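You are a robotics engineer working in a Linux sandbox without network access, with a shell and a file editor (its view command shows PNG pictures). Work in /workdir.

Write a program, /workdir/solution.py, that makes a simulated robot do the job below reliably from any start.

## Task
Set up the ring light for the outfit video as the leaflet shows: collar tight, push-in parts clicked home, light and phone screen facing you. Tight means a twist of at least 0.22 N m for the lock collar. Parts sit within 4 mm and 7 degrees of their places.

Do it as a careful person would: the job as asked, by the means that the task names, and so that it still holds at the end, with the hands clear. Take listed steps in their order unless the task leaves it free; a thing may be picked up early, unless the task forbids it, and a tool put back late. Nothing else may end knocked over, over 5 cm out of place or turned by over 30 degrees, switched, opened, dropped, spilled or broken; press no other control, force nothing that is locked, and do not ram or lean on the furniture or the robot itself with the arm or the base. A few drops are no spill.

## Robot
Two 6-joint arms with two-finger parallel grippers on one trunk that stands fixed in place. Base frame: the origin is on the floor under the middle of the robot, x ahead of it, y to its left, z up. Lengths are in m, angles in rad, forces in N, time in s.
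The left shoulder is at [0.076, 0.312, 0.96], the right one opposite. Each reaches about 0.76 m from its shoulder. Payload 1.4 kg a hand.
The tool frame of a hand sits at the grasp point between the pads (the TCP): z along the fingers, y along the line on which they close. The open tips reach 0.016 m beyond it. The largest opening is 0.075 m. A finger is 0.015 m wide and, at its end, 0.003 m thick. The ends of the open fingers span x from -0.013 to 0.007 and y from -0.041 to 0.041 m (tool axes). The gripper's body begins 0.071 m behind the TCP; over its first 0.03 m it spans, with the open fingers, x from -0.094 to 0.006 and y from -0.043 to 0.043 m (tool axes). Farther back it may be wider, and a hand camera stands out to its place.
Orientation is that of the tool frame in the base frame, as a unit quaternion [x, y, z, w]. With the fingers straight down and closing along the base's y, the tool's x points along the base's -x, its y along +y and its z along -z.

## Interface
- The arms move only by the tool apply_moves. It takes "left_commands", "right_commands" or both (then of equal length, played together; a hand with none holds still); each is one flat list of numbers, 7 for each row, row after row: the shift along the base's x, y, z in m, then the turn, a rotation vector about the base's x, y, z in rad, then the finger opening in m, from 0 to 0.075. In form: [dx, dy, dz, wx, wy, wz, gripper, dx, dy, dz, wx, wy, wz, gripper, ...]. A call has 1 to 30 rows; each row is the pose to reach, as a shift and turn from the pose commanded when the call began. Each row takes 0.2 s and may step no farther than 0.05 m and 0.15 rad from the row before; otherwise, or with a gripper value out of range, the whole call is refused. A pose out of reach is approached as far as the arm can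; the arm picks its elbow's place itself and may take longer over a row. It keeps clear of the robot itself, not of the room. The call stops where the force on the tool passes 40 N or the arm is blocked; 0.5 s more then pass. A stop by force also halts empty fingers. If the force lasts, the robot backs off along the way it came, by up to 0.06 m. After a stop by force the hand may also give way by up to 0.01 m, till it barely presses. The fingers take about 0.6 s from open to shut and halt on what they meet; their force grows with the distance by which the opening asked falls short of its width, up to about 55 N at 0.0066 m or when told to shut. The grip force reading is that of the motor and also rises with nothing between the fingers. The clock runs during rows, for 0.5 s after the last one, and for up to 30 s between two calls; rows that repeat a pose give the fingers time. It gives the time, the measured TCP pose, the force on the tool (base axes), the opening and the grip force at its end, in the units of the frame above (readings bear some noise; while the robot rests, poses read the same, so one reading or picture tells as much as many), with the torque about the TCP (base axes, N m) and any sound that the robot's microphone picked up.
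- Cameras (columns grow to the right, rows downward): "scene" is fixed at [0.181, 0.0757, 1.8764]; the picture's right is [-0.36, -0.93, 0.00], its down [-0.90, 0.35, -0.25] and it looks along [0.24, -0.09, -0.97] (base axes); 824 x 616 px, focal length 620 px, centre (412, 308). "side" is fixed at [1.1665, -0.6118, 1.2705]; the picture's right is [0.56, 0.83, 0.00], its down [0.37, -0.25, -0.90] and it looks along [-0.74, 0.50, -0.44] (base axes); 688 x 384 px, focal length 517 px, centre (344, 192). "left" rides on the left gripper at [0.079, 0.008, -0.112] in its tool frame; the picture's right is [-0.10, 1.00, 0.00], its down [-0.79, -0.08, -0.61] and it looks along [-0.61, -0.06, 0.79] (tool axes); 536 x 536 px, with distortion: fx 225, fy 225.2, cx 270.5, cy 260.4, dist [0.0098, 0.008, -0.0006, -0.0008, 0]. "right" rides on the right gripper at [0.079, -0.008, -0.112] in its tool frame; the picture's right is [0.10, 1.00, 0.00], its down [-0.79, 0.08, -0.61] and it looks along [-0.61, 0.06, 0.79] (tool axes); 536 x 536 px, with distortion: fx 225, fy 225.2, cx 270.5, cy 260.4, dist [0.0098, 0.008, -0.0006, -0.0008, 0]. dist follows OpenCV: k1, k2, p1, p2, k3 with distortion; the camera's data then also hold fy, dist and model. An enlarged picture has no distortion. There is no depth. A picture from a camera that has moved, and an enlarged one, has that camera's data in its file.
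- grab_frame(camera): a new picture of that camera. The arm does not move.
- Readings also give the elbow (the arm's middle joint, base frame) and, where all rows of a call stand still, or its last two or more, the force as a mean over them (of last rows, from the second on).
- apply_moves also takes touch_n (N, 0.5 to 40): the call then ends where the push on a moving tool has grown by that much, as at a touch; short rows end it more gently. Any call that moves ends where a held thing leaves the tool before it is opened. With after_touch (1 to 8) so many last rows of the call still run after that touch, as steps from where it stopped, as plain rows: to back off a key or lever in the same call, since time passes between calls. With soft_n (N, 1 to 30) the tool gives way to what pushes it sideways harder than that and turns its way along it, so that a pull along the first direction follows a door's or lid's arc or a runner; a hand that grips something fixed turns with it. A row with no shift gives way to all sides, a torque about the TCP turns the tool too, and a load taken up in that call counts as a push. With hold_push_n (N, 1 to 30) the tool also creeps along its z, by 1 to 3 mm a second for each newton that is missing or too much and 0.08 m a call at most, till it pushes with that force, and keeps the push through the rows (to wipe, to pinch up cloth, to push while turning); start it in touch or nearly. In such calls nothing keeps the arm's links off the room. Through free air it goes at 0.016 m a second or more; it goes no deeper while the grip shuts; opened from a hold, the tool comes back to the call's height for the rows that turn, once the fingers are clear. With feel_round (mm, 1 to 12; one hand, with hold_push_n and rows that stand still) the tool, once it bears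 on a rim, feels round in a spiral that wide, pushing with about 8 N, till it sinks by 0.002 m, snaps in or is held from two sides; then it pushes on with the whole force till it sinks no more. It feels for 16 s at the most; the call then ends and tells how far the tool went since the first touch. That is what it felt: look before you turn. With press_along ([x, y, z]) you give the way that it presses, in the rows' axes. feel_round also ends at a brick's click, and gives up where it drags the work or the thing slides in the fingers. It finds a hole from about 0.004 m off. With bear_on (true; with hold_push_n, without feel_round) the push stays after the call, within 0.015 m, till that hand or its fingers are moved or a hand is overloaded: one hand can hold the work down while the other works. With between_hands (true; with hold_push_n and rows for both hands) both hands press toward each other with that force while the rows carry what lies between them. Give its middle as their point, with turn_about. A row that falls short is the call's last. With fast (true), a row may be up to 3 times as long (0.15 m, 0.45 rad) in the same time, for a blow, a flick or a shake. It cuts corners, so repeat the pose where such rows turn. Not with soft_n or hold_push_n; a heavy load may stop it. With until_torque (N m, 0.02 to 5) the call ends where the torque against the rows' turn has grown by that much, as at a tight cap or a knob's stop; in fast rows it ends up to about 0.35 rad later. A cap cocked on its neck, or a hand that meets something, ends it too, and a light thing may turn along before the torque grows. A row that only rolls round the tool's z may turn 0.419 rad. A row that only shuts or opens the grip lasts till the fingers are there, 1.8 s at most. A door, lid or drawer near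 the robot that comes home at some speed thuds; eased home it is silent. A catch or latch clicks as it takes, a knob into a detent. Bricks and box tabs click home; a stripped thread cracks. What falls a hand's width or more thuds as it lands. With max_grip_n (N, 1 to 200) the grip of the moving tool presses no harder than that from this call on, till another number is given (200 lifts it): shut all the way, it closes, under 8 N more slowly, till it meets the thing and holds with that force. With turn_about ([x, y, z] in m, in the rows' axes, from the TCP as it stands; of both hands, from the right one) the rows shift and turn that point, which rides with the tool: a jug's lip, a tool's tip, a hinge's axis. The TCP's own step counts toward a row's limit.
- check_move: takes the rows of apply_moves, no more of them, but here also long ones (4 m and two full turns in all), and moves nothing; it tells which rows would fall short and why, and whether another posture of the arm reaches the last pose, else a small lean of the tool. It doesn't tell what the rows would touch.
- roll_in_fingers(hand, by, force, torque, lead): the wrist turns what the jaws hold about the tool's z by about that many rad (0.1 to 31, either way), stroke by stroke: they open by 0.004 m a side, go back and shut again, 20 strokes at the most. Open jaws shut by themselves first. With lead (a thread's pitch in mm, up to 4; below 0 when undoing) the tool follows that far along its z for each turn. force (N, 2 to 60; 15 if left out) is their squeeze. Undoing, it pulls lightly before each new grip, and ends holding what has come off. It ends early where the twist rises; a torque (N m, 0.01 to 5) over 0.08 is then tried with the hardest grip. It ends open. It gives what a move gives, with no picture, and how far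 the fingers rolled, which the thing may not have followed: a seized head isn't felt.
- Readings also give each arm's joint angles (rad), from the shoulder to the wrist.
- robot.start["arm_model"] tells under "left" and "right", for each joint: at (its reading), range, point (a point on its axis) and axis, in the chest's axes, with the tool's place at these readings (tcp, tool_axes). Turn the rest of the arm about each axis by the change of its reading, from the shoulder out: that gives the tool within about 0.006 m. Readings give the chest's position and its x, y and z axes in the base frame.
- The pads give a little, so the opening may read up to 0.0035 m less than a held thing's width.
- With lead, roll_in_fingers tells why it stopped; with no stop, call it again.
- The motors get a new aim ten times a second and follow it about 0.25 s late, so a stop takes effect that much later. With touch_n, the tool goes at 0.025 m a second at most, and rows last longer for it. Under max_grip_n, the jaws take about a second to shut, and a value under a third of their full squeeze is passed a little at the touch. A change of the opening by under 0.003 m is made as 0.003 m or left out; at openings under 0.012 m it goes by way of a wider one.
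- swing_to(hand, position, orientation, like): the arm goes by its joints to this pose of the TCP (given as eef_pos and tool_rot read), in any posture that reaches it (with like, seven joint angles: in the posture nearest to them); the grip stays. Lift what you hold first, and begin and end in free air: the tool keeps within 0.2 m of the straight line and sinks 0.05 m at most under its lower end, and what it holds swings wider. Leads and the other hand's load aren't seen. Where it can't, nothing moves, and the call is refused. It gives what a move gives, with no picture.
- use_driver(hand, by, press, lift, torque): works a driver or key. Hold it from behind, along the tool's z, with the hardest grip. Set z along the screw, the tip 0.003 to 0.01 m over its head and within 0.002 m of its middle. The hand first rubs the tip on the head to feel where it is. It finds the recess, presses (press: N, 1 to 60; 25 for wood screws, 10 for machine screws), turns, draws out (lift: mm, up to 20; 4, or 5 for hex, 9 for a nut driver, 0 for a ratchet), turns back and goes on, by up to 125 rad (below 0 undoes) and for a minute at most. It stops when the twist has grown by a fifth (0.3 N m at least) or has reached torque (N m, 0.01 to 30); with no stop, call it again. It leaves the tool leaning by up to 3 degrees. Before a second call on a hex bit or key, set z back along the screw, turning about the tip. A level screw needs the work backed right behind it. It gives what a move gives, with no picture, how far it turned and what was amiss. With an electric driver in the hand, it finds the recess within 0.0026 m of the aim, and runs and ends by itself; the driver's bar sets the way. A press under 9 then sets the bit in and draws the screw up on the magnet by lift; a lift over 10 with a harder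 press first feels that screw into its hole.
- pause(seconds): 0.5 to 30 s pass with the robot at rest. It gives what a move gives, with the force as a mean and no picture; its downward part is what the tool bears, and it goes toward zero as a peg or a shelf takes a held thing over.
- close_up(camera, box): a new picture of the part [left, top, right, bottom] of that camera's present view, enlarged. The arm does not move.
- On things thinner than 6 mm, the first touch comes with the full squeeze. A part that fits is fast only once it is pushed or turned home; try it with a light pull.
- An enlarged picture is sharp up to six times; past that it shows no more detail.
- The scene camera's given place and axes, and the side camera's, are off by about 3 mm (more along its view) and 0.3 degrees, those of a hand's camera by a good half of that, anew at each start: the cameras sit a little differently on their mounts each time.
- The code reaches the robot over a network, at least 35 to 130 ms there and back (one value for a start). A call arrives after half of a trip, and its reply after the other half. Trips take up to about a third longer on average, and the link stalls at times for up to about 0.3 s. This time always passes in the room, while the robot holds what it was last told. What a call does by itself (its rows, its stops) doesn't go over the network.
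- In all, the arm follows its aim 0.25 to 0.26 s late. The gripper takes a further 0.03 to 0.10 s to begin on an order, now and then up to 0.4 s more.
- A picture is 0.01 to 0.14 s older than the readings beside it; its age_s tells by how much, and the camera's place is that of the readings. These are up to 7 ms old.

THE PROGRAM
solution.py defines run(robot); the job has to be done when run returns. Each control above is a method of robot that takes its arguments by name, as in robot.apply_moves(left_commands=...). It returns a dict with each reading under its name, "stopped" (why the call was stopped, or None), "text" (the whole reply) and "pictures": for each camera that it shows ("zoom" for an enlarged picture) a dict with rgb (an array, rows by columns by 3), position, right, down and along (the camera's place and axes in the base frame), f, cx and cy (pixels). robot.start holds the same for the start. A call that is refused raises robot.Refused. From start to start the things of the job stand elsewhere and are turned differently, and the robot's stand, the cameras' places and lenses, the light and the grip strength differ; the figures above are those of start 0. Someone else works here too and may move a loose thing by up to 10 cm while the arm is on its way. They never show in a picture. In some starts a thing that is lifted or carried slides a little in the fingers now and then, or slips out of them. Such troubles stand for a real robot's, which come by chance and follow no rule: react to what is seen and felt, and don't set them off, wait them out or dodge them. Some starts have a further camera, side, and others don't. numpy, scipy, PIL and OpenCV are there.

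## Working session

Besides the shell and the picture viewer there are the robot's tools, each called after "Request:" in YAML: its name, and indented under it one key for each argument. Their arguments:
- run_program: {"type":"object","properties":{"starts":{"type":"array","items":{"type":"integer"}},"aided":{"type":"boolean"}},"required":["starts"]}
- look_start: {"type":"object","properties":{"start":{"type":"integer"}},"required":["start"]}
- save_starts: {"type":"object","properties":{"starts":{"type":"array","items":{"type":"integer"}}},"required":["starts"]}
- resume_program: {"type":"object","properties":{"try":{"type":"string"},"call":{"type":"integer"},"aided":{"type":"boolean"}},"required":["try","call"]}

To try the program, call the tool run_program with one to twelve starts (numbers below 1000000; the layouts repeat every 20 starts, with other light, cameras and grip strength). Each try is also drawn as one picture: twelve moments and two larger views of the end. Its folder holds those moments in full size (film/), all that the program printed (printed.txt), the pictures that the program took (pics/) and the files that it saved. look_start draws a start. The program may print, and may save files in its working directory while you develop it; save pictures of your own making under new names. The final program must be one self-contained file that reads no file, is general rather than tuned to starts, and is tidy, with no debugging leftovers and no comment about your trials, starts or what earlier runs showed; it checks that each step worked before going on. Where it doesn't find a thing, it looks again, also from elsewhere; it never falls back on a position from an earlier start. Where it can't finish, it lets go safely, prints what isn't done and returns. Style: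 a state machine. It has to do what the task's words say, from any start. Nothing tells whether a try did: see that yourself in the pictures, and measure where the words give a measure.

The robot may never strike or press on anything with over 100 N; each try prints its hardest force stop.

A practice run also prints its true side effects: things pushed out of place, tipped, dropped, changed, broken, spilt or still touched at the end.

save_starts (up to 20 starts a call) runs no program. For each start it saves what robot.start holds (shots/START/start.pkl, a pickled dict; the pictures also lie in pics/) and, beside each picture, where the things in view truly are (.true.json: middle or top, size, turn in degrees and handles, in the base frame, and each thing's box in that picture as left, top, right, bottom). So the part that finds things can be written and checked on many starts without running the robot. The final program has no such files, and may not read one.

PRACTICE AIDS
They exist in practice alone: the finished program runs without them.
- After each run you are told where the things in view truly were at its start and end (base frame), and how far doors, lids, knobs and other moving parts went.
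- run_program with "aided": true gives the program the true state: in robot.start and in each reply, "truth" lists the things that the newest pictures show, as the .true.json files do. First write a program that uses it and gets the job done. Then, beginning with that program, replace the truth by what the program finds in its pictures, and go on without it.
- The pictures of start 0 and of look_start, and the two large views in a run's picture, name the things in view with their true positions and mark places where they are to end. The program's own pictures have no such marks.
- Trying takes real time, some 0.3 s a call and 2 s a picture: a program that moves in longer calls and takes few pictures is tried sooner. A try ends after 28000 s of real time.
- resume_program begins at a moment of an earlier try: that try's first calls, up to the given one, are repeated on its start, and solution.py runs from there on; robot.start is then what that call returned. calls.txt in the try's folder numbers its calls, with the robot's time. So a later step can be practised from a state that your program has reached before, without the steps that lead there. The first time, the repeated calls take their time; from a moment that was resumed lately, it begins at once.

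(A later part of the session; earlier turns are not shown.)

```bash
cd /workdir; cat src/k_job.py; cat dev/build.py dev/x9.py dev/aid.py | head -150
```

```text
# ---------------------------------------------------------------------------------------------------------------------
# The job, as a state machine: each state does its piece of work and returns the next state

QUARTERS = np.arange(8) * PI / 4
MOST_SETBACKS = 8
MOST_STATES = 180
MOST_SLIDES = 14
MOST_PRESSES = 3
MOST_ASKEW = .14
PARTS = {'base': BASE, 'ring light': RING, 'phone': PHONE, 'cradle': CRADLE, 'crossbar': CROSSBAR, 'battery': BATTERY,
         'second battery': BATTERY, 'remote': REMOTE, 'collar': COLLAR, 'knob': KNOB, 'windshield': WINDSHIELD,
         'microphone': MICROPHONE}


class Assembly:
    def __init__(self, robot):
        self.world = world = World(robot)
        self.hands = Hands(world)
        self.parts = parts = {name: world.add(name, kind) for name, kind in PARTS.items()}
        self.base = base = parts['base']
        self.seats = {
            parts['battery']: Seat(base, (*BAYS[0][:2], 17), .008),
            parts['second battery']: Seat(base, (*BAYS[1][:2], 17), .008),
            parts['remote']: Seat(base, (*DOCK[:2], 16), .0146, False),
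            parts['knob']: Seat(base, (*PIN[:2], 16), .011),
            parts['crossbar']: Seat(base, (*POST[:2], 74.5), .0545, False),
            parts['collar']: Seat(base, (*POST[:2], 96), .033, False),
            parts['cradle']: Seat(parts['crossbar'], (-SOCKET, 0, 12), .014),
            parts['microphone']: Seat(parts['crossbar'], (SOCKET, 0, 12), .014),
            parts['windshield']: Seat(parts['microphone'], (0, 0, 46), .032),
            parts['ring light']: Seat(base, (*POST[:2], 111.5), .0175),
            parts['phone']: Seat(parts['cradle'], (0, 0, 17.6), .0228, False, .007, True)}
        self.done, self.doubts = set(), []
        self.stowed = self.calibrated = self.base_placed = self.clicked = False
        self.leg, self.setbacks, self.presses, self.slides = None, 0, 0, 0

    @property
    def part(self):
        """The next part in the leaflet's order."""
        return next((part for part in self.seats if part not in self.done), None)

    @property
    def seat(self):
        return self.seats[self.part]

    def run(self):
        state, trouble = self.survey, 'it takes too many steps'
        for _ in range(MOST_STATES):
            log(STATE_HOOK(self, state))
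            try:
                state = state()
            except Exception as setback:
                log(traceback.format_exc() if not isinstance(setback, Setback) else f'SETBACK {setback} in {[f.name for f in traceback.extract_tb(setback.__traceback__)][1:]}')
                state, trouble = self.recover, setback
                self.setbacks += 1
                print(f'Setback: {trouble}.')
            if state is None or self.setbacks > MOST_SETBACKS:
                break
        if state:
            self.give_up(trouble)

    def survey(self):
        """With the arms out of the way, find all that isn't where it was last seen."""
        world = self.world
        if not self.stowed:
            self.stowed = True
            world.stow()
        for arm in world.arms:
            world.park(arm)
        if not world.board.known:
            find_room(world)
        for part in self.parts.values():
            if part.known and not part.parent and world.misses(part, 3):
                part.known = False
        if not self.base.known:
            self.base_placed = False
        seek(world, world.scene, self.parts.values())
        if self.base.known and not self.calibrated:
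            self.hands.calibrate(self.base)
            self.calibrated = True
        return self.choose if all(part.known for part in self.parts.values()) else self.search

    def search(self):
        """Look for what is missing with the hands' cameras, from one spot over the table after another."""
        world = self.world
        for spot in SEARCH_SPOTS:
            point = apply(world.board.pose(), np.array(spot))
            arm = world.visit(point, .3, lambda ways, _: 4 * ways[:, 2])
            if arm and not seek(world, arm.camera, self.parts.values()):
                return self.survey
        raise Setback('no camera finds the ' + ', '.join(name for name, part in self.parts.items() if not part.known))

    def choose(self):
        world = self.world
        if any(arm.held for arm in world.arms):
            return self.carry_on
        if something_moved(world, [part for part in self.parts.values() if not part.parent]):
            return self.survey
        if not self.base_placed:
            return self.place_base
        if not self.part:
            return self.review
        return self.inspect if self.part.parent else self.fetch

    def place_base(self):
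        """One step toward having the base face front within easy reach: clear its way, or slide it."""
        world, base = self.world, self.base
        course, in_the_way = slide_plan(world, base)
        off, askew = norm(course[0, :2] - course[-1, :2]), abs(course[0, 2])
        if off < .02 and askew < .06 and not in_the_way or self.done and off < .05 and askew < MOST_ASKEW:
            self.base_placed = True
            return self.choose
        to_clear = [part for part in self.parts.values() if teeters(world, part)] + in_the_way
        if not to_clear:
            self.slides += 3 if caught(course[0]) else 1
            if self.slides > MOST_SLIDES:
                return self.give_up('the base will not come to its place')
            slide(self.hands, base, course)
            return self.survey
        self.set_aside(to_clear[0], swept_points(world, course))
        return self.choose

    def plan_leg(self, thing, goals, *terms):
        """The next leg of a thing's way to one of the goals, or None if a neighbour that hindered it was moved instead."""
        world, plans = self.world, []
        tries = [{}] + [{'makeshift': True}] * (thing.kind.loose and thing.kind is not CROSSBAR)
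        tries += [{**tries[-1], 'without': other} for other in self.parts.values()
                  if other.kind.loose and other not in (thing, self.base) and not other.parent and other.moves < 2 and thing.near(other)]
        for options in tries:
            planner = Planner(world, thing, goals, *terms, **options)
            price = planner.solve(lambda: free_places(world, thing, thing.kind.rests, QUARTERS, 3))
            plans.append((price + (RELAY_COST + 3) * ('without' in options), planner, options.get('without')))
            if not planner.awkward():
                break
        _, planner, neighbour = min(plans, key=lambda plan: plan[0])
        if neighbour:
            return self.set_aside(neighbour, apply(thing.pose() @ planner.leg().grip, hand_hulls(OPEN).cloud))
        return planner.leg()

    def set_aside(self, thing, keep_out):
        world = self.world
        thing.moves += 1
        examine(world, thing)
        places, costs = free_places(world, thing, [thing.kind.lying(thing.pose())], np.arange(24) * PI / 12, 2, keep_out)
        leg = self.plan_leg(thing, places, LIFT, costs)
        if leg:
            self.hands.relay(thing, leg, places[leg.goal] if leg.stopover is None else leg.stopover)

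    def seating(self):
        """The goals and terms for planning the present part's way into its seat."""
        return self.seat.pose() @ self.part.kind.symmetries, self.seat.depth + .03, 0., True

    def fetch(self):
        """Take the part up: for its seat, or to set it down where a better grip can be had."""
        part = self.part
        if part.kind.loose:
            examine(self.world, part)
        leg = self.plan_leg(part, *self.seating())
        if leg and leg.stopover is None:
            self.hands.take(part, leg)
            self.leg = leg
            return self.insert
        if leg:
            self.hands.relay(part, leg, leg.stopover)
        return self.choose

    def carry_on(self):
        """A part is still in hand after a setback: try its seat again or, now and then, put it away to be taken anew."""
        arm = next(arm for arm in self.world.arms if arm.held)
        if arm.held is self.part and self.base_placed and self.setbacks % (2 if arm.held.kind.loose else 3):
            planner = Planner(self.world, arm.held, *self.seating())
            if np.isfinite(planner.solve()):
                self.leg = planner.leg()
                return self.insert
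        self.hands.put_away(arm)
        return self.choose

    def insert(self):
        part, seat, arm = self.part, self.seat, self.leg.arm
        self.clicked, self.presses = self.hands.insert(arm, seat, part.kind.symmetries[self.leg.goal]), 0
        self.hands.let_go(arm, seat)
        return self.inspect

    def inspect(self):
        """See whether the part sits in its seat, and whether it is home."""
        world, part, seat = self.world, self.part, self.seat
        arm = self.leg.arm
        seen = not arm.parked() and part in world.look(arm.camera, seat.host, part)
        if not (seen and (self.clicked or seat.holds(part))):
            seen = self.hands.second_look(part, seat)
        height = self.hands.height_over(part, seat)
        log('SEATED', part.name, seen, self.clicked, (inv(seat.host.pose()) @ part.pose())[:3, 3] * 1e3, 'tilt %.1f' % np.degrees(seat.offsets(part)[2]))
        if not seen or not (self.clicked or seat.holds(part)):
            part.hang_on(None)
            part.known, part.lingers, part.examined = seen, True, False
            raise Setback(f'the {part.name} is not in its seat')
        if part.kind is COLLAR:
            return self.screw
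        if not self.clicked and (seat.clicks or height > seat.slack) or seat.backrest and seat.lean(part) < -.05:
            if self.presses < MOST_PRESSES:
                return self.press
            self.doubts.append(f'the {part.name} ' + ('did not click' if seat.clicks else 'does not sit well'))
        return self.tick_off

    def press(self):
        self.clicked, self.leg = self.hands.press(self.part, self.seat)
        self.presses += 1
        log('PRESSED', self.clicked)
        return self.inspect

    def screw(self):
        screw_down(self.world, self.part)
        return self.tick_off

    def tick_off(self):
        self.done.add(self.part)
        self.setbacks, self.world.snags = 0, []
        return self.choose

    def recover(self):
        """Get both hands clear of the work, keeping hold of what they still have, and look again."""
        for arm in self.world.arms:
            if not arm.parked():
                self.world.snags.append(arm.pose())
            if self.part and arm.held is self.part and self.seat.holds(self.part):
                self.clicked = self.world.clicked
                self.hands.let_go(arm, self.seat)
            self.hands.get_clear(arm)
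        return self.survey

    def review(self):
        """With the hands clear, make sure that nothing has come off and that the stand faces front."""
        world = self.world
        for arm in world.arms:
            world.park(arm)
        chart = Chart(world, world.scene)
        for part, seat in self.seats.items():
            if world.misses(part, 1) and not self.hands.second_look(part, seat):
                if not find(world, world.scene, part, chart.spots(part)) or part.parent:
                    self.doubts.append(f'the {part.name} is not to be seen')
                    part.known = True
                else:
                    self.done.discard(part)
                    raise Setback(f'the {part.name} has come off')
        for arm in world.arms:
            world.park(arm)
        if abs(board_place(world, self.base.pose())[2]) > MOST_ASKEW:
            self.base_placed = False
            return self.choose
        print('The stand is set up' + (', but ' + ' and '.join(self.doubts) if self.doubts else '') + '.')

    def give_up(self, trouble):
        """Put down what is held, draw the hands back and tell what is left."""
        hands = self.hands
        for arm in self.world.arms:
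            for step in (hands.get_clear, hands.put_away, hands.put_down, self.world.park):
                    if arm.held or step not in (hands.put_away, hands.put_down):
                        step(arm)
        print(f'Stopped, as {trouble}. Not done:', ', '.join(part.name for part in self.seats if part not in self.done))


def run(robot):
    Assembly(robot).run()
"""join src/*.py -> dev/sol.py ; with an argument also write solution.py (final, or src + aid + dev/<name>.py); build.py xN RUN CALL: resume from that snapshot"""
import glob,sys
t='\n\n'.join(open(f).read() for f in sorted(glob.glob('/workdir/src/*.py')))
open('/workdir/dev/sol.py','w').write(t+'\nlog=print\n')
if len(sys.argv)>1:
    if sys.argv[1]=='final': open('/workdir/solution.py','w').write(''.join(l for l in t.splitlines(True) if not l.lstrip().startswith('log(')))
    else:
        strip=lambda s:''.join(l for l in s.splitlines(True) if not l.startswith(('from sol import','from aid import')))
        res=None
        if len(sys.argv)>3: res=(glob.glob(f'/workdir/runs/{sys.argv[2]}*/snap/r{int(sys.argv[3]):04d}*')[0],int(sys.argv[3]));print(res)
        open('/workdir/solution.py','w').write(t+'\n\n'+strip(open('/workdir/dev/aid.py').read())+f'\n\nRESUME={res!r}\n'+strip(open(f'/workdir/dev/{sys.argv[1]}.py').read()))
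def run(robot):
    if RESUME:
        A,name=unsnap(RESUME[0],Rec(robot,RESUME[1]));A.world.robot.moved=robot.start
        L=dict(globals(),A=A,name=name,w=A.world);exec(open('/workdir/dev/over.py').read(),L);name=L['name']
    else:
        A=Assembly(Rec(robot));name='survey'
    STOP=open('/workdir/dev/stop.txt').read().split()
    state=getattr(A,name);w=A.world;n=0;t0=time.time()
    A.__dict__.setdefault('slides',0);n0=w.robot.n
    while state and len(A.done)<int(STOP[0]) and w.robot.n-n0<int(STOP[2]) and time.time()-t0<3600:
        if state.__name__ not in('choose','tick_off'): snap((A,state.__name__),'r%04d_%s'%(w.robot.n,state.__name__));log('STATE',state.__name__,A.part.name if A.part else '','t',w.robot.moved.get('clock'),'wall %.0f'%(time.time()-t0))
        try: state=state()
        except Exception as e:
            if not isinstance(e,Setback): log(traceback.format_exc());print(traceback.format_exc()[-600:]);return
            log('SETBACK',e,'in',[f.name for f in traceback.extract_tb(e.__traceback__)][1:]);print('SETBACK #%d'%w.robot.n,e);n+=1;A.setbacks+=1;state=A.recover
            if n>int(STOP[1]): return
    snap((A,'choose'),'r%04d_end'%w.robot.n);log('END wall %.0f'%(time.time()-t0))
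from sol import *
import pickle,time,sys,os,traceback,io
np.set_printoptions(precision=2,suppress=True,linewidth=190)
TRUE={'base':'light stand base','battery':'battery pack','remote':'shutter remote','knob':'dimmer knob','collar':'lock collar','microphone':'microphone','windshield':'microphone windshield','cradle':'phone cradle','ring':'ring light','phone':'phone','crossbar':'crossbar','board':'beige felt board','light':'ring light'}
LIVE=[None]
def log(*a):
    s=' '.join(str(x) for x in a)
    if LIVE[0] is None: print(s)
    else:
        with open('log.txt','a') as f: f.write(f'#{LIVE[0].n} {s}\n')
class Rec:
    def __init__(s,robot,n=0):
        s.robot=robot;s.start=robot.start;s.Refused=getattr(robot,'Refused',Exception);s.n=n;s.last=robot.start;s.truth=robot.start.get('truth',[]);s.moved=robot.start;LIVE[0]=s
    def __getattr__(s,name):
        if name.startswith('__') or name=='robot': raise AttributeError(name)
        f=getattr(s.robot,name)
        def call(**kw):
            r=f(**kw);s.n+=1;s.last=r
            if r.get('truth'): s.truth=r['truth']
            if name=='close_up' and ('heard' in r['text'] or r.get('heard')): log('SAYS in picture',r.get('heard'),r['text'][-200:])
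            if name!='close_up' and name!='grab_frame':
                s.moved=r
                with open('raw.txt','a') as g: g.write(f'#{s.n} {name} '+' | '.join(l for l in r['text'].split('\n') if not l.startswith(('truth','chest')))+'\n')
                extra=[l for l in r['text'].split('\n') if l and not l.startswith(('left','right','clock','chest','truth','stops so far'))]
                if extra: log('SAYS',extra)
            return r
        return call
def _names():
    N={}
    for k,v in globals().items():
        if isinstance(v,(type,Kind,Hulls)) and getattr(v,'__module__',None)==World.__module__: N[id(v)]=k
        if isinstance(v,Kind): N[id(v.shape)]=k+'.shape'
    return N
def snap(obj,fn):
    N=_names()
    class P(pickle.Pickler):
        def persistent_id(s,o):
            if isinstance(o,Rec): return 'ROBOT'
            if isinstance(o,np.ndarray) and o.dtype=='u1' and o.ndim==3: return 'np.zeros(%s,"u1")'%(o.shape,)
            return N.get(id(o))
    os.makedirs('snap',exist_ok=True)
    with open('snap/'+fn+'.pkl','wb') as f: P(f).dump(obj)
def unsnap(fn,robot=None):
    class U(pickle.Unpickler):
        def persistent_load(s,k): return robot if k=='ROBOT' else eval(k,globals())
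    return U(open(fn,'rb')).load()
def overlay(view,*fits,size=None):
    im=np.ascontiguousarray((255*(view.rgb/255.)**.7).astype('u1'))
    for f in fits:
        if isinstance(f,Outline): uv,sure=f.pixels,None
        elif f is None: continue
        else: uv,sure=view.project(apply(f.T,f.outline.points))[0],f.sure
        for i,u in enumerate(uv[::2]):
            c=(255,255,0) if sure is None else (0,255,0) if sure[2*i]>.4 else (255,0,255)
            cv2.circle(im,tuple(((u-.5)*16).astype(int)),13,c,-1,cv2.LINE_AA,4)
    return im
def true_of(w,thing):
    c=[o for o in getattr(w.robot,'truth',[]) if o['name']==TRUE.get(thing.name.split()[-1])]
    return min(c,key=lambda o:norm(np.array(o['centre'])-thing.middle())) if c else None
_sight=World.sight;_fit=World.fit
def _f(self,view,thing):
    self.lastfit=_fit(self,view,thing);return self.lastfit
def _s(self,view,thing,*a,**k):
    n=getattr(self.robot,'n',0);tag=f'{n:04d}_{thing.name.replace(" ","_")}'
    if LIVE[0]: snap((self,thing,view.camera,view.f,view.centre),'s'+tag)
    T0=thing.pose();C0=view.camera.pose();t=time.process_time();r=_sight(self,view,thing,*a,**k);f=self.__dict__.pop('lastfit')
    o=true_of(self,thing);d=untwist(f.T@inv(T0),f.about) if f else np.zeros(6)
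    log(' ',view.camera.name,thing.name,('ok ' if r else 'BAD')+(' q%.2f s%.0f n%d'%(f.quality,f.surprise,f.outline.count) if f else ''),'moved',(d[:3]*1e3).round(1),'%.1fdeg'%np.degrees(norm(d[3:])),
          *(('err',((thing.middle()-o['centre'])*1e3).round(1)) if o else ()),'cpu%.1f'%(time.process_time()-t))
    if LIVE[0]:
        os.makedirs('fit',exist_ok=True);T=view.T;view.T=C0
        im=overlay(view,*([f] if r else [Outline(view,thing.shape,T0),f]));view.T=T
        cv2.putText(im,f'#{n} {view.camera.name} {thing.name} '+('%.2f'%f.quality if f else ''),(4,20),0,.7,(255,255,0),2);cv2.imwrite(f'fit/{tag}.jpg',im[:,:,::-1],[cv2.IMWRITE_JPEG_QUALITY,85])
    return r
World.sight=_s;World.fit=_f
_follow=Arm.follow
def _fo(self,path,opening=None,pushes=None,free=True,**o):
    before=(self.q.copy(),self.aim.copy(),self.drag.copy());r=_follow(self,path,opening,pushes,free,**o)
    if LIVE[0]:
        with open('moves.pkl','ab') as f: pickle.dump((LIVE[0].n,self.side,free and not r,*before,np.array(path),self.q.copy(),self.drag.copy()),f)
    d=difference(self.true_links(path[-1])[-1],self.pose())
    log('  move',self.side,len(path),sys._getframe(1).f_code.co_name,sys._getframe(2).f_code.co_name,'at',(self.pose()[:3,3]*1e3).round(),'short',(d[:3]*1e3).round(1),'%.1fdeg'%np.degrees(norm(d[3:])),'F',self.force.round(),'w%.1f'%(self.width*1e3),*(('push',pushes[-1][:3].round()) if pushes is not None else ()),*((o,) if o else ()));return r
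Arm.follow=_fo
def chain_text(P):
    s=''
    for a,c,b in P.chain:
        k=c%len(P.grips);tl=[np.degrees(np.arccos(np.clip(-(P.poses[i]@P.grips[k])[2,2],-1,1))) for i in (a,b)]
        s+='%s%.0f>%.0f%s,'%(P.arms[c//len(P.grips)].side[0],*tl,'~%.0f'%np.degrees(P.skews[k]) if P.skews[k] else '')
    return '%.0f/%.0f:%s'%(P.costs[P.chain[0][:2]],P.price(P.chain),s[:-1]) if P.chain else 'none'
_solve=Planner.solve
def _p(self,*a,**k):
    t=time.process_time();r=_solve(self,*a,**k)
    log('PLAN',self.thing.name,chain_text(self),'w',self.widths[self.chain[0][1]%len(self.grips)] if self.chain else '','cpu%.1f'%(time.process_time()-t));return r
Planner.solve=_p
KINDS={'base':BASE,'battery':BATTERY,'remote':REMOTE,'knob':KNOB,'collar':COLLAR,'microphone':MICROPHONE,'windshield':WINDSHIELD,'cradle':CRADLE,'ring':RING,'phone':PHONE,'crossbar':CROSSBAR}
def seed(robot):
    """world with things found from the truth's rough places"""
    w=World(Rec(robot));tr=list(robot.start['truth'])
    for a in w.arms: a.follow(a.paced(np.linspace(a.q,a.home,12),.036))
    w.robot.grab_frame(camera='scene');tr=w.robot.truth;T={}
    ph=[o for o in tr if o['name']=='phone'][0]
    w.board.put(shift([*ph['centre'][:2],.729])@turn(2,np.radians(ph['yaw']))@shift([.345,.02,0]),[2,2,.5],[.05,.05,.5])
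    B=w.board.pose();w.fixtures.append(Hulls(apply(B,np.array([(x,y,z) for x in(-.22,.2) for y,z in((.215,0),(.32,.26),(.34,.26),(.34,0))]))).cloud)
    for o in tr:
        if o['name']=='floral shorts': w.fixtures.append(Hulls(np.array([[*c[:2],z] for c in o['corners']+o['own_corners'] for z in(.72,o['top_z'])])).cloud)
        n=[k for k,v in TRUE.items() if v==o['name'] and k!='board']
        if not n: continue
        n=n[0];k=KINDS[n];name='second battery' if n in T else n;t=T[name]=w.add(name,k);c=np.array(o['centre'])
        t.put(shift(c)@turn(2,np.radians(o['yaw']))@shift(-k.shape.middle),2,2 if o['tilt']<2 else 8)
        if o['tilt']>8:
            v=w.picture(w.scene,c+box(*[(-1,1)]*3)*k.shape.radius*1e3);t.put(recognise(w,v,k,c,.006,[(1,0,0)] if o['tilt']>60 and k.round else None)[0].T,3,6)
    for t in T.values(): w.look(w.scene,t)
    return w,T
```

```bash
cd /workdir; cat src/e_scene.py
```

```text
# ---------------------------------------------------------------------------------------------------------------------
# The work place: looking at it, and keeping clear of it

SHARPEST_ZOOM = 6
FINEST_SCALE = 4.
GOOD_FIT = .42
SURE_FIT = .68
STARTLING = 30.
EDGE_ON = .2
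OUT_OF_REACH = 'out of reach'


class World:
    def __init__(self, robot):
        self.robot, self.state = robot, Filter()
        self.left, self.right = self.arms = Arm(self, 'left'), Arm(self, 'right')
        picture = robot.start['pictures']['scene']
        self.scene = Frame(self.state, None, camera_pose(picture), [.003, .003, .005] + [.005] * 3)
        self.scene.name, self.scene.picture = 'scene', picture
        self.things = []
        self.board, self.leaflet = self.add('board', BOARD), self.add('leaflet', LEAFLET)
        self.board.local = shift((TABLE_HEIGHT + BOARD_HEIGHT) * UP)
        self.fixtures = [STAND.cloud + robot.start['chest position']]
        self.random = np.random.default_rng(0)
        self.clicked, self.snags = False, []

    def add(self, name, kind):
        self.things.append(Thing(self.state, name, kind))
        return self.things[-1]

    def other(self, arm):
        return self.right if arm is self.left else self.left

    def move(self, **order):
        return self.note(self.robot.apply_moves(**order))

    def note(self, reply):
        for arm in self.arms:
            arm.read(reply)
        self.clicked |= 'snap' in str(reply.get('heard'))
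        return reply['stopped'] or (OUT_OF_REACH if OUT_OF_REACH in reply['text'] else None)

    def picture(self, camera, points, margin=.01):
        """An enlarged picture that takes in these points, or None if they lie outside the camera's view."""
        whole = camera.picture
        size = np.array(whole['rgb'].shape[1::-1])
        local = apply(inv(camera.pose()), points)
        depth = local[:, 2].clip(.03)
        pixels = local[:, :2] / depth[:, None] * whole['f'] + [whole['cx'], whole['cy']]
        rim = margin * whole['f'] / depth.mean()
        low, high = (pixels.min(0) - rim).clip(0, size), (pixels.max(0) + rim).clip(0, size)
        if (high - low).min() < 2 * rim:
            return None
        zoom = max(1, min(SHARPEST_ZOOM, FINEST_SCALE / MM * depth.mean() / whole['f'], *(size / (high - low))))
        corner = ((low + high - size / zoom) / 2).clip(0, size - size / zoom)
        return self.enlarge(camera, np.r_[corner, corner + size / zoom].round().astype(int).tolist())

    def enlarge(self, camera, area):
        picture = self.robot.close_up(camera=camera.name, box=area)['pictures']['zoom']
        if camera.parent:
            camera.parent.read_camera(picture)
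        return View(picture, camera)

    def screens(self, camera, thing, placed=True):
        """What may hide the thing from the camera; all that there is, if the thing's place isn't known."""
        eye = camera.pose()[:3, 3]
        way = thing.middle() - eye
        found = [(hand_hulls(arm.width, False), arm.pose()) for arm in self.arms if arm.camera is camera]
        found += [piece for arm in self.arms if arm.camera is not camera for piece in arm.body(arm.links(), arm.width)]
        for other in self.things:
            if other.known and other is not thing:
                toward = other.middle() - eye
                spans = np.arcsin(np.minimum([other.shape.radius / norm(toward), thing.shape.radius / norm(way)], 1))
                if (unit(toward) @ unit(way) > np.cos(spans.sum()) or spans.max() > 1.5) if placed else not other.rides_on(thing):
                    found.append((other.shape, other.pose()))
        return found

    def fit(self, view, thing):
        """The thing's fit in the view, sought farther afield if it is not well found where it should be."""
        view.T = view.camera.pose()
        cov, screens = self.state.spread(thing, view.camera, thing.middle()), self.screens(view.camera, thing)
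        angle = min(1., .03 / thing.shape.radius)
        near = fit_shape(view, thing.shape, thing.pose(), 2 * cov + spread_matrix(.7, angle), screens)
        if not near or near.merit > SURE_FIT:
            return near
        far = fit_shape(view, thing.shape, thing.pose(), 3 * cov + spread_matrix(4, 5 * angle), screens)
        return far if far and far.merit > near.merit + .08 else near

    def sight(self, view, thing):
        """Fit the thing in the view and learn from it. Returns the fit, or None if it is not there."""
        fit = self.fit(view, thing)
        if not fit or fit.merit < GOOD_FIT:
            return None
        way = fit.about - view.T[:3, 3]
        blur = np.r_[way * (.1 + .3 / fit.outline.scale) * MM / (2 * thing.shape.radius), ORIGIN]
        discount = np.linalg.inv(np.eye(6) + fit.weight @ np.outer(blur, blur))
        edge_on = thing.kind.thin and abs(unit(way) @ thing.pose()[:3, 1]) < EDGE_ON
        if edge_on:
            discount *= .01
        fit.weight, fit.pull = discount @ fit.weight, discount @ fit.pull
        move = untwist(fit.T @ inv(thing.pose()), fit.about)
        cov = self.state.spread(thing, view.camera, fit.about)
        if move @ np.linalg.solve(np.eye(6) + fit.weight @ cov, fit.weight @ move) > STARTLING:
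            if edge_on and thing.carrier():
                return None
            thing.allow(move, fit.about)
        self.state.learn(thing, view.camera, fit.T, fit.about, fit.weight, fit.pull)
        return fit

    def corners(self, thing):
        return apply(thing.pose(), thing.shape.hulls.corners)

    def doubt(self, thing, other, at=None):
        """The largest standard deviation of a point's place against another frame."""
        cov = self.state.spread(thing, other, thing.middle() if at is None else at)
        return np.sqrt(np.linalg.eigvalsh(cov[:3, :3])[-1])

    def look(self, camera, *things, focus=None):
        """One picture of the things (or of the focus points); returns those that were seen."""
        points = np.concatenate([self.corners(thing) for thing in things]) if focus is None else focus
        view = self.picture(camera, points, .006 + 2 * max(self.doubt(thing, camera) for thing in things))
        return [thing for thing in things if view and self.sight(view, thing)]

    def misses(self, thing, mm):
        """Whether the scene camera has a clear view of the thing's place and doesn't find it within about so far."""
        thing.loosen([mm, mm, 0], [0, 0, 0] if thing.parent else [0, 0, np.degrees(thing.shape.sway(mm)).min()])
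        view = self.picture(self.scene, self.corners(thing), .015)
        outline = view and Outline(view, thing.shape, thing.pose(), self.screens(self.scene, thing))
        return bool(view) and outline.count > max(2 * FEW_POINTS, .6 * outline.unscreened) and not self.sight(view, thing)

    def floor(self, points, margin=.003):
        """Height of the board or table under the points."""
        T = self.board.pose()
        local = apply(inv(T), points)
        on_board = (abs(local[..., :2]) < BOARD.shape.high[:2] + margin).all(-1)
        return points[..., 2] - local[..., 2] - BOARD_HEIGHT * ~on_board

    def obstacles(self, arm=None, without=()):
        """Points on all that the arm has to keep clear of."""
        clouds = [apply(thing.pose(), thing.shape.cloud) for thing in self.things
                  if (thing.known or thing.lingers) and thing not in without and not (arm and thing.carrier() is arm)]
        if arm:
            other = self.other(arm)
            clouds += [apply(T, hulls.cloud) for hulls, T in other.body(other.links(), OPEN)]
        return np.concatenate(clouds + self.fixtures).astype('f4')

    def floor_gap(self, pieces):
        corners = np.concatenate([apply(T, hulls.corners) for hulls, T in pieces])
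        return (corners[:, 2] - self.floor(corners)).min()

    def gap(self, pieces, cloud, enough=.02):
        """Clearance of convex pieces from the cloud and from the floor."""
        return min(self.floor_gap(pieces), *(hulls.gap(T, cloud, enough) for hulls, T in pieces))

    def arm_gap(self, arm, q, cloud, opening=None, enough=.02):
        links = arm.true_links(q)
        pieces = arm.body(links, max(arm.opening, arm.width) if opening is None else opening)
        pieces += [(thing.shape.hulls, links[-1] @ inv(arm.pose()) @ thing.pose())
                   for thing in self.things if thing.carrier() is arm]
        return self.gap(pieces, cloud, enough)

    def snag_costs(self, tools):
        """The cost of tool poses that are much like those at which a step has gone wrong."""
        return sum(5 * np.exp(((tools[..., :3, :3] * T[:3, :3]).sum((-1, -2)) - 3) / .15) * (norm(tools[..., :3, 3] - T[:3, 3]) < .1)
                   for T in self.snags)

    def route(self, arm, goal, opening):
        """A way through joint space that keeps clear of everything."""
        if goal[2] < .3 or (np.minimum(goal - LOWEST, HIGHEST - goal) < 0).any():
            raise Setback(f'the {arm.side} arm cannot reach there')
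        cloud, start = self.obstacles(arm), arm.q
        ends = [self.arm_gap(arm, q, cloud, opening) for q in (start, goal)]

        def span(a, b):
            return abs(a - b) @ [.5, .5, .4, .25, .17, .12]

        def dense(vias):
            stops = [start, *vias, goal]
            legs = [np.linspace(a, b, int(span(a, b) / .03) + 2)[1:] for a, b in zip(stops, stops[1:])]
            return np.concatenate([[start], *legs])

        def clear(path):
            tips = arm.tool(path)[:, :3, 3]
            needed = np.minimum(ends[0] + .2 * norm(tips - tips[0]), ends[1] + .2 * norm(tips - tips[-1])).clip(None, .022)
            return all(self.arm_gap(arm, path[k], cloud, opening) > needed[k] - .004 for k in self.random.permutation(len(path)))

        def escapes(q):
            tool = arm.true_links(q)[-1]
            lifts = arm.solve(np.r_[raised(tool, np.array([.05, .1, .16])), [backed(tool, .06)]])
            tucked = [q + share * (arm.home - q) * [0, 1, 1, 1, 0, 0] for share in (.3, .6, 1)]
            leaned = [q + [0, -angle, angle / 2, 0, 0, 0] for angle in (.3, .6)]
            return [[via] for via in [*lifts, *tucked, *leaned] if np.isfinite(strain(via))] + [[]]

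        ways = [a + b for a in escapes(start) for b in escapes(goal)]
        ways.sort(key=lambda vias: len(dense(vias)))
        strays = (start + goal + arm.home) / 3 + self.random.normal(size=(150, 6)) * .45
        ways += [[*self.pick(escapes(start)), via, *self.pick(escapes(goal))] for via in strays[np.isfinite(strain(strays))]]
        for vias in ways:
            path = dense(vias)
            if clear(path):
                return path
        raise NoWay(f'the {arm.side} arm finds no clear way')

    def pick(self, choices):
        return choices[self.random.integers(len(choices))]

    def travel(self, arm, goal, opening=None, pace=.036):
        """Move an arm to joint readings through free air."""
        widest = max(arm.opening, arm.width, opening or 0)
        stopped = arm.follow(arm.paced(self.route(arm, goal, widest), pace), opening)
        if stopped:
            raise Setback(f'the {arm.side} arm was stopped: {stopped}')

    def stow(self):
        """Choose for each arm a resting posture that hides little of the table from the scene camera, and go there."""
        table = np.stack(np.meshgrid(np.arange(.27, .6, .03), np.arange(-.7, .6, .03), TABLE_HEIGHT), -1).reshape(-1, 3)
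        for arm in self.arms:
            def hidden(q):
                pieces = arm.body(arm.true_links(q), OPEN)
                return np.any([hulls.hides(T, self.scene.pose()[:3, 3], table) for hulls, T in pieces], 0).sum()

            postures = [arm.home + [swing * arm.sign, -lean, lean, 0, 0, 0] for swing, lean in ((0, 0), (.2, .1), (.4, .2), (.6, .3))]
            arm.home = min(postures, key=hidden)
            self.park(arm)

    def park(self, arm):
        if not arm.parked():
            self.travel(arm, arm.home)

    def visit(self, point, distance, liking=None):
        """Bring the camera of the nearer arm, or else of the other, to where it sees the point. Returns that arm."""
        for arm in sorted(self.arms, key=lambda arm: norm(arm.shoulder - point)):
            self.park(self.other(arm))
            q = self.vantage(arm, point, distance, liking)
            if q is not None:
                self.travel(arm, q)
                return arm
        return None

    def vantage(self, arm, point, distance, liking=None):
        """Joint readings from which the arm's camera has a clear view of the point."""
        bearing, dip, lean, far = (grid.ravel() for grid in np.meshgrid(
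            np.radians(np.arange(-180, 180, 15)), np.radians([20, 32, 45, 58, 70]), [.1, .35], distance * np.array([1, 1.3, 1.7])))
        ways = np.c_[np.cos(bearing) * np.cos(dip), np.sin(bearing) * np.cos(dip), -np.sin(dip)]
        tools = shift(point - ways * far[:, None]) @ turn(2, bearing) @ turn(1, PI / 2 + dip + lean) @ shift(-arm.mount[:3, 3])
        q = arm.solve(tools)
        costs = .3 * strain(q) + 2 * (far / distance - 1) + .1 * abs(q - arm.q).sum(1) + (liking(ways, q) if liking else 0)
        cloud, other = self.obstacles(arm), self.other(arm)
        screens = [(thing.shape, thing.pose()) for thing in self.things if thing.known] + other.body(other.links(), other.width)
        for k in np.argsort(costs)[:np.isfinite(costs).sum()]:
            eye, near = point - ways[k] * far[k], [point - ways[k] * .035]
            if self.arm_gap(arm, q[k], cloud, enough=.04) > .035 and not any(s.hides(T, eye, np.array(near))[0] for s, T in screens):
                return q[k]
        return None
```

```bash
cd /workdir; cat src/g_find.py; sed -n 1,400p src/b_shapes.py | grep -n -i -A22 "def crossbar\|^CROSSBAR\|^KNOB\|^COLLAR\|^RESTS" | head -120
```

```text
# ---------------------------------------------------------------------------------------------------------------------
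# Finding things: colour tells where to look, the fit of the model's edges tells what is there and how it lies

CELL = .003
CHART = np.stack(np.meshgrid(np.arange(.1, 1., CELL), np.arange(-.9, .8, CELL), TABLE_HEIGHT + .018), -1)[:, :, 0]
USUAL_FELT = np.array([.02, -.05, 0])
SEARCH_SPOTS = ((.3, 0, 0), (.22, .18, 0), (.46, 0, 0), (.25, -.14, 0), (0, -.05, 0), (-.28, -.1, 0), (-.25, .1, 0))
GLARE = 265
SURE_FIND = 1.
FAIR_FIND = .8

# Tones against the felt's (log of red over green, of blue over green, of brightness): mean and spread
PALETTE = {'felt': ((0, 0, 0), (.03, .04, .2)), 'wood': ((.1, -.13, .15), (.04, .06, .3)),
           'white': ((-.06, .08, .45), (.05, .06, .25)), 'black': ((-.07, .12, -.4), (.05, .07, .2)),
           'grey': ((-.09, .14, -.05), (.05, .06, .35)), 'copper': ((.18, -.03, .1), (.07, .07, .5)),
           'yellow': ((.11, -.65, -.1), (.08, .22, .4)), 'blue': ((-.32, .44, 0), (.14, .18, .4)),
           'red': ((.68, .08, -.3), (.22, .1, .4)), 'pink': ((.46, .23, 0), (.15, .1, .4))}


def tones(rgb):
    red, green, blue = np.moveaxis(np.log(rgb), -1, 0)
    return np.stack([red - green, blue - green, (red + green + blue) / 3], -1)


def likeness(tone, colour, slack=ORIGIN):
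    mean, spread = PALETTE[colour]
    return np.exp(-.5 * (((tone - mean) / np.add(spread, slack)) ** 2).sum(-1))


def grown(mask, distance):
    return cv2.distanceTransform((~mask).astype('u1'), cv2.DIST_L2, 5) <= distance / CELL


def contrast(field, inner, outer):
    """At each cell, the field's mean over the inner mask less its mean over the outer one."""
    return cv2.filter2D(field.astype('f4'), -1, (inner / inner.sum() - outer / outer.sum()).astype('f4'), borderType=cv2.BORDER_CONSTANT)


def lying_turns(kind, ups, step):
    """The rotations of a part that lies with one of these directions upward."""
    turns = []
    for up in ups:
        yaws = np.arange(0, 2 * PI / (kind.turns if abs(up[2]) == 1 else 1) - .01, step)
        if kind.turns != 2 or (up[0], up[1]) >= (0, 0):
            turns += list(turn(2, yaws[:1] if kind.round and abs(up[2]) == 1 else yaws) @ upright(up))
    return np.array(turns)


def leaning_ups(kind):
    """Directions that may be upward in a part that leans on something."""
    ups = [(1, 0, z) for z in (-2, -.5, .5, 2)] if kind.round else itertools.product((-1, 0, 1), repeat=3)
    return [unit(np.array(up)) for up in ups if np.count_nonzero(up) > 1]


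class Chart:
    """The table top as a camera's whole picture shows it, drawn from above."""

    def __init__(self, world, camera):
        self.world, self.view = world, world.enlarge(camera, [0, 0, *camera.picture['rgb'].shape[1::-1]])
        pixels = self.view.project(CHART)[0]
        self.inside = ((pixels > 0) & (pixels < self.view.size)).all(-1)
        self.tones = tones(self.view.sample(pixels))

    def board_poses(self):
        """Where a patch of felt of the board's size has wood round it, the likeliest first."""
        warmth = self.tones[..., 0] - self.tones[..., 1]
        warmth = (warmth - np.median(warmth[self.inside & (abs(CHART[..., 0] - .55) < .2)])).clip(-.15, .15) * self.inside
        cells, offers = np.stack(np.meshgrid(*[np.arange(-170, 171) * CELL] * 2, 0), -1)[:, :, 0], []
        for yaw in np.radians(np.arange(-110, -69, 2)):
            beyond = (abs(cells @ turn(2, yaw)[:3, :2]) - BOARD.shape.high[:2]).max(-1)
            score = contrast(warmth, abs(beyond - .018) < .012, abs(beyond + .022) < .012)
            spot = CHART[np.unravel_index(score.argmax(), score.shape)]
            offers.append((score.max(), shift([*spot[:2], TABLE_HEIGHT + BOARD_HEIGHT]) @ turn(2, yaw)))
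        return [T for _, T in sorted(offers, key=lambda offer: -offer[0])]

    def share(self, colour):
        """For each cell, how surely it has this colour and not the floor's."""
        felt = self.inside & (abs(apply(inv(self.world.board.pose()), CHART)[..., :2]) < BOARD.shape.high[:2] - .02).all(-1)
        tone = self.tones - np.median(self.tones[felt if felt.any() else self.inside], 0)
        own = likeness(tone, colour)
        return self.inside * own / (own + likeness(tone, 'felt') + likeness(tone, 'wood') + .05)

    @cached_property
    def table(self):
        """The cells that lie within the outline of the wooden top."""
        local = apply(inv(self.world.board.pose()), CHART)[..., :2]
        wood = (cv2.blur(self.share('wood'), (3, 3)) > .35) & (abs(local - [0, .06]) < [.75, .31]).all(-1)
        cells = np.argwhere(wood | (abs(local) < BOARD.shape.high[:2]).all(-1))[:, ::-1].astype('i4')
        return cv2.fillConvexPoly(np.zeros(wood.shape, 'u1'), cv2.convexHull(cells), 1)

    def spots(self, thing, count=4):
        """Where the thing's colour fills its footprint and no more, away from what is known."""
        shape, share = thing.shape, self.share(thing.shape.lofts[0].colour)
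        cells = np.nonzero(share * self.table > .05)
        below = CHART[cells] + .012 * unit(CHART[cells] - self.view.T[:3, 3])
        for screen, T in self.world.screens(self.view.camera, thing, False):
            share[cells] *= 1 - .75 * screen.hides(T, self.view.T[:3, 3], below)
        half, score = int(shape.radius / CELL) + 8, 0
        for T in lying_turns(thing.kind, thing.kind.rests, np.clip(.012 / shape.radius, PI / 36, PI / 6)):
            if heading(T) >= 0:
                foot = np.zeros((2 * half + 1,) * 2, bool)
                foot[tuple((apply(T, shape.cloud - shape.middle)[:, 1::-1] / CELL + half + .5).astype(int).T)] = True
                foot = ~grown(~grown(foot, .006), .006)
                score = np.maximum(score, contrast(share, foot, grown(foot, .018) & ~grown(foot, .006)))
        score *= self.table * (abs(apply(inv(self.world.board.pose()), CHART)[..., 0]) < BOARD.shape.high[0] + .14)
        least = max(.12, .55 * score.max())
        for _ in range(count):
            spot = CHART[np.unravel_index(score.argmax(), score.shape)]
            if score.max() > least:
                log('    spot', thing.name, (spot * 1e3).round(), '%.2f' % score.max())
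                yield spot
            score[norm(CHART - spot) < min(shape.radius, .04)] = 0

    def clutter(self):
        """Points on the heap of red cloth that lies beside the board."""
        cloth = cv2.blur(self.share('red') * self.table, (9, 9)) > .3
        cloth &= grown(~grown(~cloth, .04), .075)
        depth = cv2.distanceTransform(grown(cloth, .012).astype('u1'), cv2.DIST_L2, 5)[::4, ::4] * CELL
        return CHART[::4, ::4][depth > 0] + np.outer(np.minimum(2 * depth[depth > 0], .09), UP)


def agreement(view, shape, T, screens):
    """How well the picture's colours bear out the shape at T."""
    corners = view.project(apply(T, shape.hulls.corners))[0].clip(0, view.size)
    pixels = np.stack(np.meshgrid(*np.linspace(corners.min(0), corners.max(0), 70).T), -1).reshape(-1, 2)
    eye, rays = view.T[:3, 3], view.rays(pixels)
    first, lofts = shape.cast(apply(inv(T), eye), apply(inv(T), eye + rays))
    hit = np.flatnonzero(lofts >= 0)
    for screen, place in screens:
        hit = hit[~screen.hides(place, eye, eye + rays[hit] * first[hit, None])]
    rgb, colours = view.sample(pixels[None])[0, hit], np.array([loft.colour for loft in shape.lofts])[lofts[hit]]
    marks = [np.maximum(likeness(tones(rgb) - USUAL_FELT, colour, [.05, .06, np.inf]), .7 * (rgb.max(1) > GLARE))[colours == colour]
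             for colour in set(colours)]
    return sum(np.sqrt(len(mark)) * mark.mean() for mark in marks) / (1 + sum(np.sqrt(len(mark)) for mark in marks))


def best_guise(view, kind, fits, screens):
    """The fit that explains most edges and colours, among these and the foremost turned end for end, with its mark."""
    shape, fits = kind.shape, list(filter(None, fits))
    if not fits:
        return 0, None
    length = np.median([fit.outline.count * fit.outline.step for fit in fits])

    def evidence(fit):
        return (fit.merit - .35) * fit.outline.count * fit.outline.step / length + .05 * fit.T[2, 2] ** 3

    fits = sorted(fits, key=evidence)[-4:]
    for fit, axis in itertools.product(fits[-1:], range(1 if kind.round else 3)):
        T = fit.T @ twist(np.r_[ORIGIN, PI * np.eye(3)[axis]], shape.middle)
        fits.append(refine(view, shape, T, T, shape.spread(3, T), screens, max(2, 2 * fit.outline.scale)))
    marks = [(.6 * agreement(view, shape, fit.T, screens), fit) for fit in filter(None, fits)]
    log('      guises', *['%.2f/%.2f/%.2f/%.0f' % (mark, fit.merit, evidence(fit), np.degrees(np.arccos(fit.T[2, 2]))) for mark, fit in marks])
    colour, fit = max(marks, key=lambda mark: mark[0] + evidence(mark[1]))
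    return colour + fit.merit - .6 * max(0, .8 - fit.outline.count / fit.outline.unscreened), fit


def recognise(world, view, thing, spot, ups):
    """The best fit of a part that lies about a spot with one of these directions upward, and its mark."""
    shape, starts, eye = thing.shape, [], view.T[:3, 3]
    screens = world.screens(view.camera, thing, False)
    turns = lying_turns(thing.kind, ups, np.clip(.012 / shape.radius, PI / 36, PI / 12))
    for T in resting(world, shape, shift(spot) @ turns @ shift(-shape.middle)):
        rise = apply(T, shape.middle)[2] - spot[2]
        T = shift((spot - eye) * rise / (spot - eye)[2] * [1, 1, 0]) @ T
        outline = Outline(view, shape, T, (), 120)
        if outline.count >= FEW_POINTS:
            move, score = outline.slide(14 * outline.scale)
            a, b = view.rays(view.project(apply(T, shape.middle))[0] + [[0, 0], move])
            starts.append((score, shift((b / b[2] - a / a[2]) * (spot[2] + rise - eye[2])) @ T))
    blur = np.clip(.08 * shape.radius * view.f / norm(spot - eye), 3, 12)
    starts = [T for _, T in sorted(starts, key=lambda start: -start[0])[:10]] + [thing.pose()] * thing.known
    fits = [refine(view, shape, T, T, shape.spread(5, T), screens, blur) for T in starts]
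    others = [other.middle() for other in world.things if other.known and other is not thing and other.kind.loose]
    fits = [fit for fit in filter(None, fits) if all(norm(apply(fit.T, shape.middle) - middle) > .015 for middle in others)]
    return best_guise(view, thing.kind, fits, screens)


def find(world, camera, thing, spots):
    """Look closely at each spot. Returns whether the thing was at one of them."""
    best, views = (FAIR_FIND, None), []
    for spot in spots:
        view = world.picture(camera, spot + box(*[(-1, 1)] * 3) * thing.shape.radius / MM)
        if view:
            views.append((recognise(world, view, thing, spot, thing.kind.rests), view, spot))
            best = max(best, views[-1][0], key=lambda mark: mark[0])
        if best[0] > SURE_FIND:
            break
    for _, view, spot in views[:2 * (best[0] <= SURE_FIND and thing.shape.radius < .1)]:
        best = max(best, recognise(world, view, thing, spot, leaning_ups(thing.kind)), key=lambda mark: mark[0])
    thing.known, thing.examined = bool(best[1]), False
    if thing.known:
        thing.put(best[1].T, 5, 0)
        thing.jolt(5)
        thing.known = bool(world.sight(best[1].outline.view, thing))
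        rest = resting(world, thing.shape, thing.pose())
        if abs(rest - thing.pose()).max() < .012:
            thing.tie(world.board, rest, [np.inf, np.inf, 2.5], np.inf)
    return thing.known


def look_at_board(world, camera):
    halves = [apply(world.board.pose(), box(x, (-170, 170), (0,))) for x in ((-445, 0), (0, 445))]
    return any([world.look(camera, world.board, focus=half) for half in halves])


def find_board(world, chart):
    for T in chart.board_poses()[:3]:
        world.board.put(T, [6, 6, .5], [.05, .05, 1])
        if world.sight(chart.view, world.board) and look_at_board(world, chart.view.camera):
            return True
    world.board.known = False
    return False


def find_leaflet(world, chart):
    """The leaflet stands somewhere behind the board."""
    leaflet, fits = world.leaflet, []
    for x in np.arange(-.2, .21, .1):
        leaflet.put(world.board.pose() @ shift([x, .21, -BOARD_HEIGHT]), [15, 35, .5], [.1, .1, 3])
        fits.append(world.fit(chart.view, leaflet))
    fit = max(filter(None, fits), key=lambda fit: fit.quality, default=None)
    leaflet.known = bool(fit) and fit.quality > GOOD_FIT
    if leaflet.known:
        leaflet.put(resting(world, leaflet.shape, fit.T), 5, 1)
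    return leaflet.known


def find_in_holder(world, camera, thing):
    thing.put(world.board.pose() @ shift(np.array(HOLDERS[thing.kind]) * MM), [3, 3, 1], [2, 2, 2])
    thing.known = bool(world.look(camera, thing))
    return thing.known


def find_room(world):
    """Find the board and what stands round it, with a hand's camera if the scene camera doesn't show it."""
    for arm in (None, *world.arms):
        if arm:
            world.visit(arm.shoulder * [0, .5, 0] + [.5, 0, TABLE_HEIGHT], .4, lambda ways, _: 4 * ways[:, 2])
        chart = Chart(world, arm.camera if arm else world.scene)
        if find_board(world, chart):
            find_leaflet(world, chart)
            world.fixtures[1:] = [chart.clutter()]
            return
    raise Setback('no camera finds the board')


def seek(world, camera, things):
    """Look with one camera for those of the things that aren't known. Returns those that stay missing."""
    missing = [thing for thing in things if not thing.known]
    chart = Chart(world, camera) if missing else None
    if missing and not world.leaflet.known:
        find_leaflet(world, chart)
    return [thing for thing in missing if not (thing.kind in HOLDERS and find_in_holder(world, camera, thing)
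                                               or find(world, camera, thing, chart.spots(thing)))]


def something_moved(world, things):
    """Whether any of the things has gone from its place; its colour in one picture tells which to look at closely."""
    view = world.picture(world.scene, np.concatenate([world.corners(thing) for thing in things]))
    for thing in things:
        if view and agreement(view, thing.shape, thing.pose(), world.screens(world.scene, thing)) < .55 and world.misses(thing, 2):
            thing.known = False
    return not all(thing.known for thing in things)


def examine(world, thing):
    """Make sure from near by how a part lies. The remote is viewed from where its button should be, until that is seen."""
    for _ in range(0 if thing.examined else 2):
        T = thing.pose()

        def liking(ways, _):
            if thing.kind is REMOTE:
                return -4 * np.minimum(ways @ T[:3, 1], .7)
            return 3 * (ways[:, 2] + .75) ** 2 + (thing.kind is WINDSHIELD) * -1.5 * np.minimum(ways @ T[:3, 2], .5)

        arm = world.visit(thing.middle(), .16 + thing.shape.radius / 2, liking)
        if not arm:
            return
        if not find(world, arm.camera, thing, [thing.middle()]):
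            raise Setback(f'the {thing.name} is not where it was')
        front = -thing.pose()[:3, 1]
        thing.examined = thing.kind is not REMOTE or unit(arm.camera.pose()[:3, 3] - thing.middle()) @ front > .25
        if thing.examined or front[2] < -.8:
            return
315:KNOB = Kind(Shape(
316-    Loft('copper', 13, [(12, None), (12, 10), (0, 10), (0, 0), (14.9, 0), (19, .94), (19, None)])),
317-    24, (Hold(None, (0, 0, 10), 26), Hold(None, (0, 0, 15), 26, .8), Hold(Z, (0, 0, 9.5), 19, 1)), FLAT + SIDES[:1])
318:COLLAR = Kind(Shape(
319-    Loft('copper', 19, [(0, 10.7), (0, 1), (1, 0), (15, 0), (16, 1), (16, 10.7), (0, 10.7)], crease=40)),
320-    24, (Hold(None, (0, 0, 9), 38), Hold(None, (0, 0, 13), 38, .8), Hold(Z, (0, 0, 8), 16, 1)), FLAT + SIDES[:1])
321-MICROPHONE = Kind(Shape(
322-    Loft('grey', 4, solid(0, 14.2, (1.4, 2))),
323-    Loft('grey', 11, solid(14.2, 46, (2, 2))),
324-    Loft('grey', 10, solid(46, 78, head=(3.1, 4.9)))),
325-    24, (Hold(None, (0, 0, 36), 22), Hold(None, (0, 0, 60), 20, .3)), SIDES[:1])
326-WINDSHIELD = Kind(Shape(
327-    Loft('red', 18, [(32, None), (32, 7), (3, 7), (0, 5.1), (0, 2.1), (3, 0), (30.3, 0), (38.2, 2), (44, 9.4), (44, None)])),
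328-    24, (Hold(None, (0, 0, 22), 36),), FLAT[:1] + SIDES[:1], .005, 30., .006)
329:CROSSBAR = Kind(Shape(
330-    Loft('black', (16, 16, 6), tube(0, 11.4, 6)),
331-    *[Loft('black', (67.5, 13.46, 1), solid(0, 11.4), (x, 0, 0)) for x in (-83.5, 83.5)],
332-    Loft('copper', (11.27, 11.27, 4.5), tube(11.4, 26, 4.7, 1.8), (-SOCKET, 0, 0)),
333-    Loft('grey', 10.27, tube(11.4, 26, 6, 1.8), (SOCKET, 0, 0))),
334-    1, (Hold(Y, (0, 0, 6), 32), Hold(Y, (0, 0, 9), 32, 1.5), *[Hold(Y, (x, 0, 8.5), 27, 3) for x in (-30, 30)],
335-        Hold(X, (-SOCKET, 0, 22), 22.5, 5, rough=True), Hold(X, (SOCKET, 0, 22), 20.5, 6, rough=True)), FLAT + SIDES[2:], .1)
336-CRADLE = Kind(Shape(
337-    Loft('white', (6, 6, .5), solid(0, 15.3, (1.2, 2))),
338-    Loft('white', (39.8, 8.6, 1), solid(15.3, 17.6)),
339-    Loft('white', (39.9, 8.7, 4), tube(17.6, 40.4, 3.6, 1.9)),
340-    Loft('white', (13.84, 1.67, 1), solid(40.4, 78), (0, 7.47, 0))),
341-    1, (Hold(Y, (0, 0, 30), 17.4), Hold(X, (0, 7.47, 58), 27.7, 1)), SIDES[2:], loose=False)
342-RING = Kind(Shape(
343-    Loft('black', 80, [(-8.15, 25), (-8.15, 0), (5.23, 0), (5.23, 25), (-8.15, 25)], (0, 0, 103), tipped=True),
344-    Loft('white', 80, [(5.23, 25), (5.23, 0), (10.44, 2), (10.44, 23), (5.23, 25)], (0, 0, 103), tipped=True),
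345-    Loft('black', (9, 9, 3), tube(0, 17, 3.7)),
346-    Loft('black', (11, 9, 1), solid(17, 26))),
347-    1, (Hold(Y, (0, -1, 170.5), 18.6), *[band_hold(*np.radians(angles)) for angles in itertools.product(
348-        (0, -25, 25, -55, 55, -90, 90), (0, 30, 42, 54))]), SIDES[2:], .1, loose=False)
349-PHONE = Kind(Shape(
350-    Loft('pink', (35, 4, 2.5), solid(0, 142, (1.5, 2), (1.5, 3))),
351-    Loft('black', (33.1, 67.1, .3), solid(4, 4.2), (0, 0, 71.1), tipped=True)),
--
357:RESTS = ((-360, -120, 0), (-180, -120, 0))
358-REST_SIZE = (6, 25, 6)
359-BOARD = Kind(Shape(
360-    Loft('wood', (440, 165, .5), tube(-9, 1, 5)),
361-    Loft('wood', (42, 11, 4), tube(0, 12, 4), (-345, -20, 0)),
362-    Loft('wood', (11.5, 11.5, 4), tube(0, 12, 4), (-215, -20, 0)),
363-    Loft('wood', (4.6, 4.6, .5), solid(0, 14.5, head=(1.5, 3)), (-300, 100, 0)),
364-    *[Loft('wood', (*REST_SIZE[:2], .5), solid(0, REST_SIZE[2]), rest) for rest in RESTS],
365-    Loft('wood', 12, tube(0, 13, 6.5), (220, 76, 0)),
366-    Loft('wood', (21.5, 12, 4), tube(0, 12, 4), (370, -22, 0))), loose=False)
367-HOLDERS = {RING: (-300, 100, 0), PHONE: (-345, -20, 0), CRADLE: (-215, -20, 0)}
368-LEAFLET = Kind(Shape(
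369-    Loft('white', (210, 148.5, .2), solid(-2, 0), (0, 74.2, 130), tipped=2 / 3),
370-    Loft('white', (210, 95, .2), solid(0, 3), (0, 95, 0))), loose=False)
```

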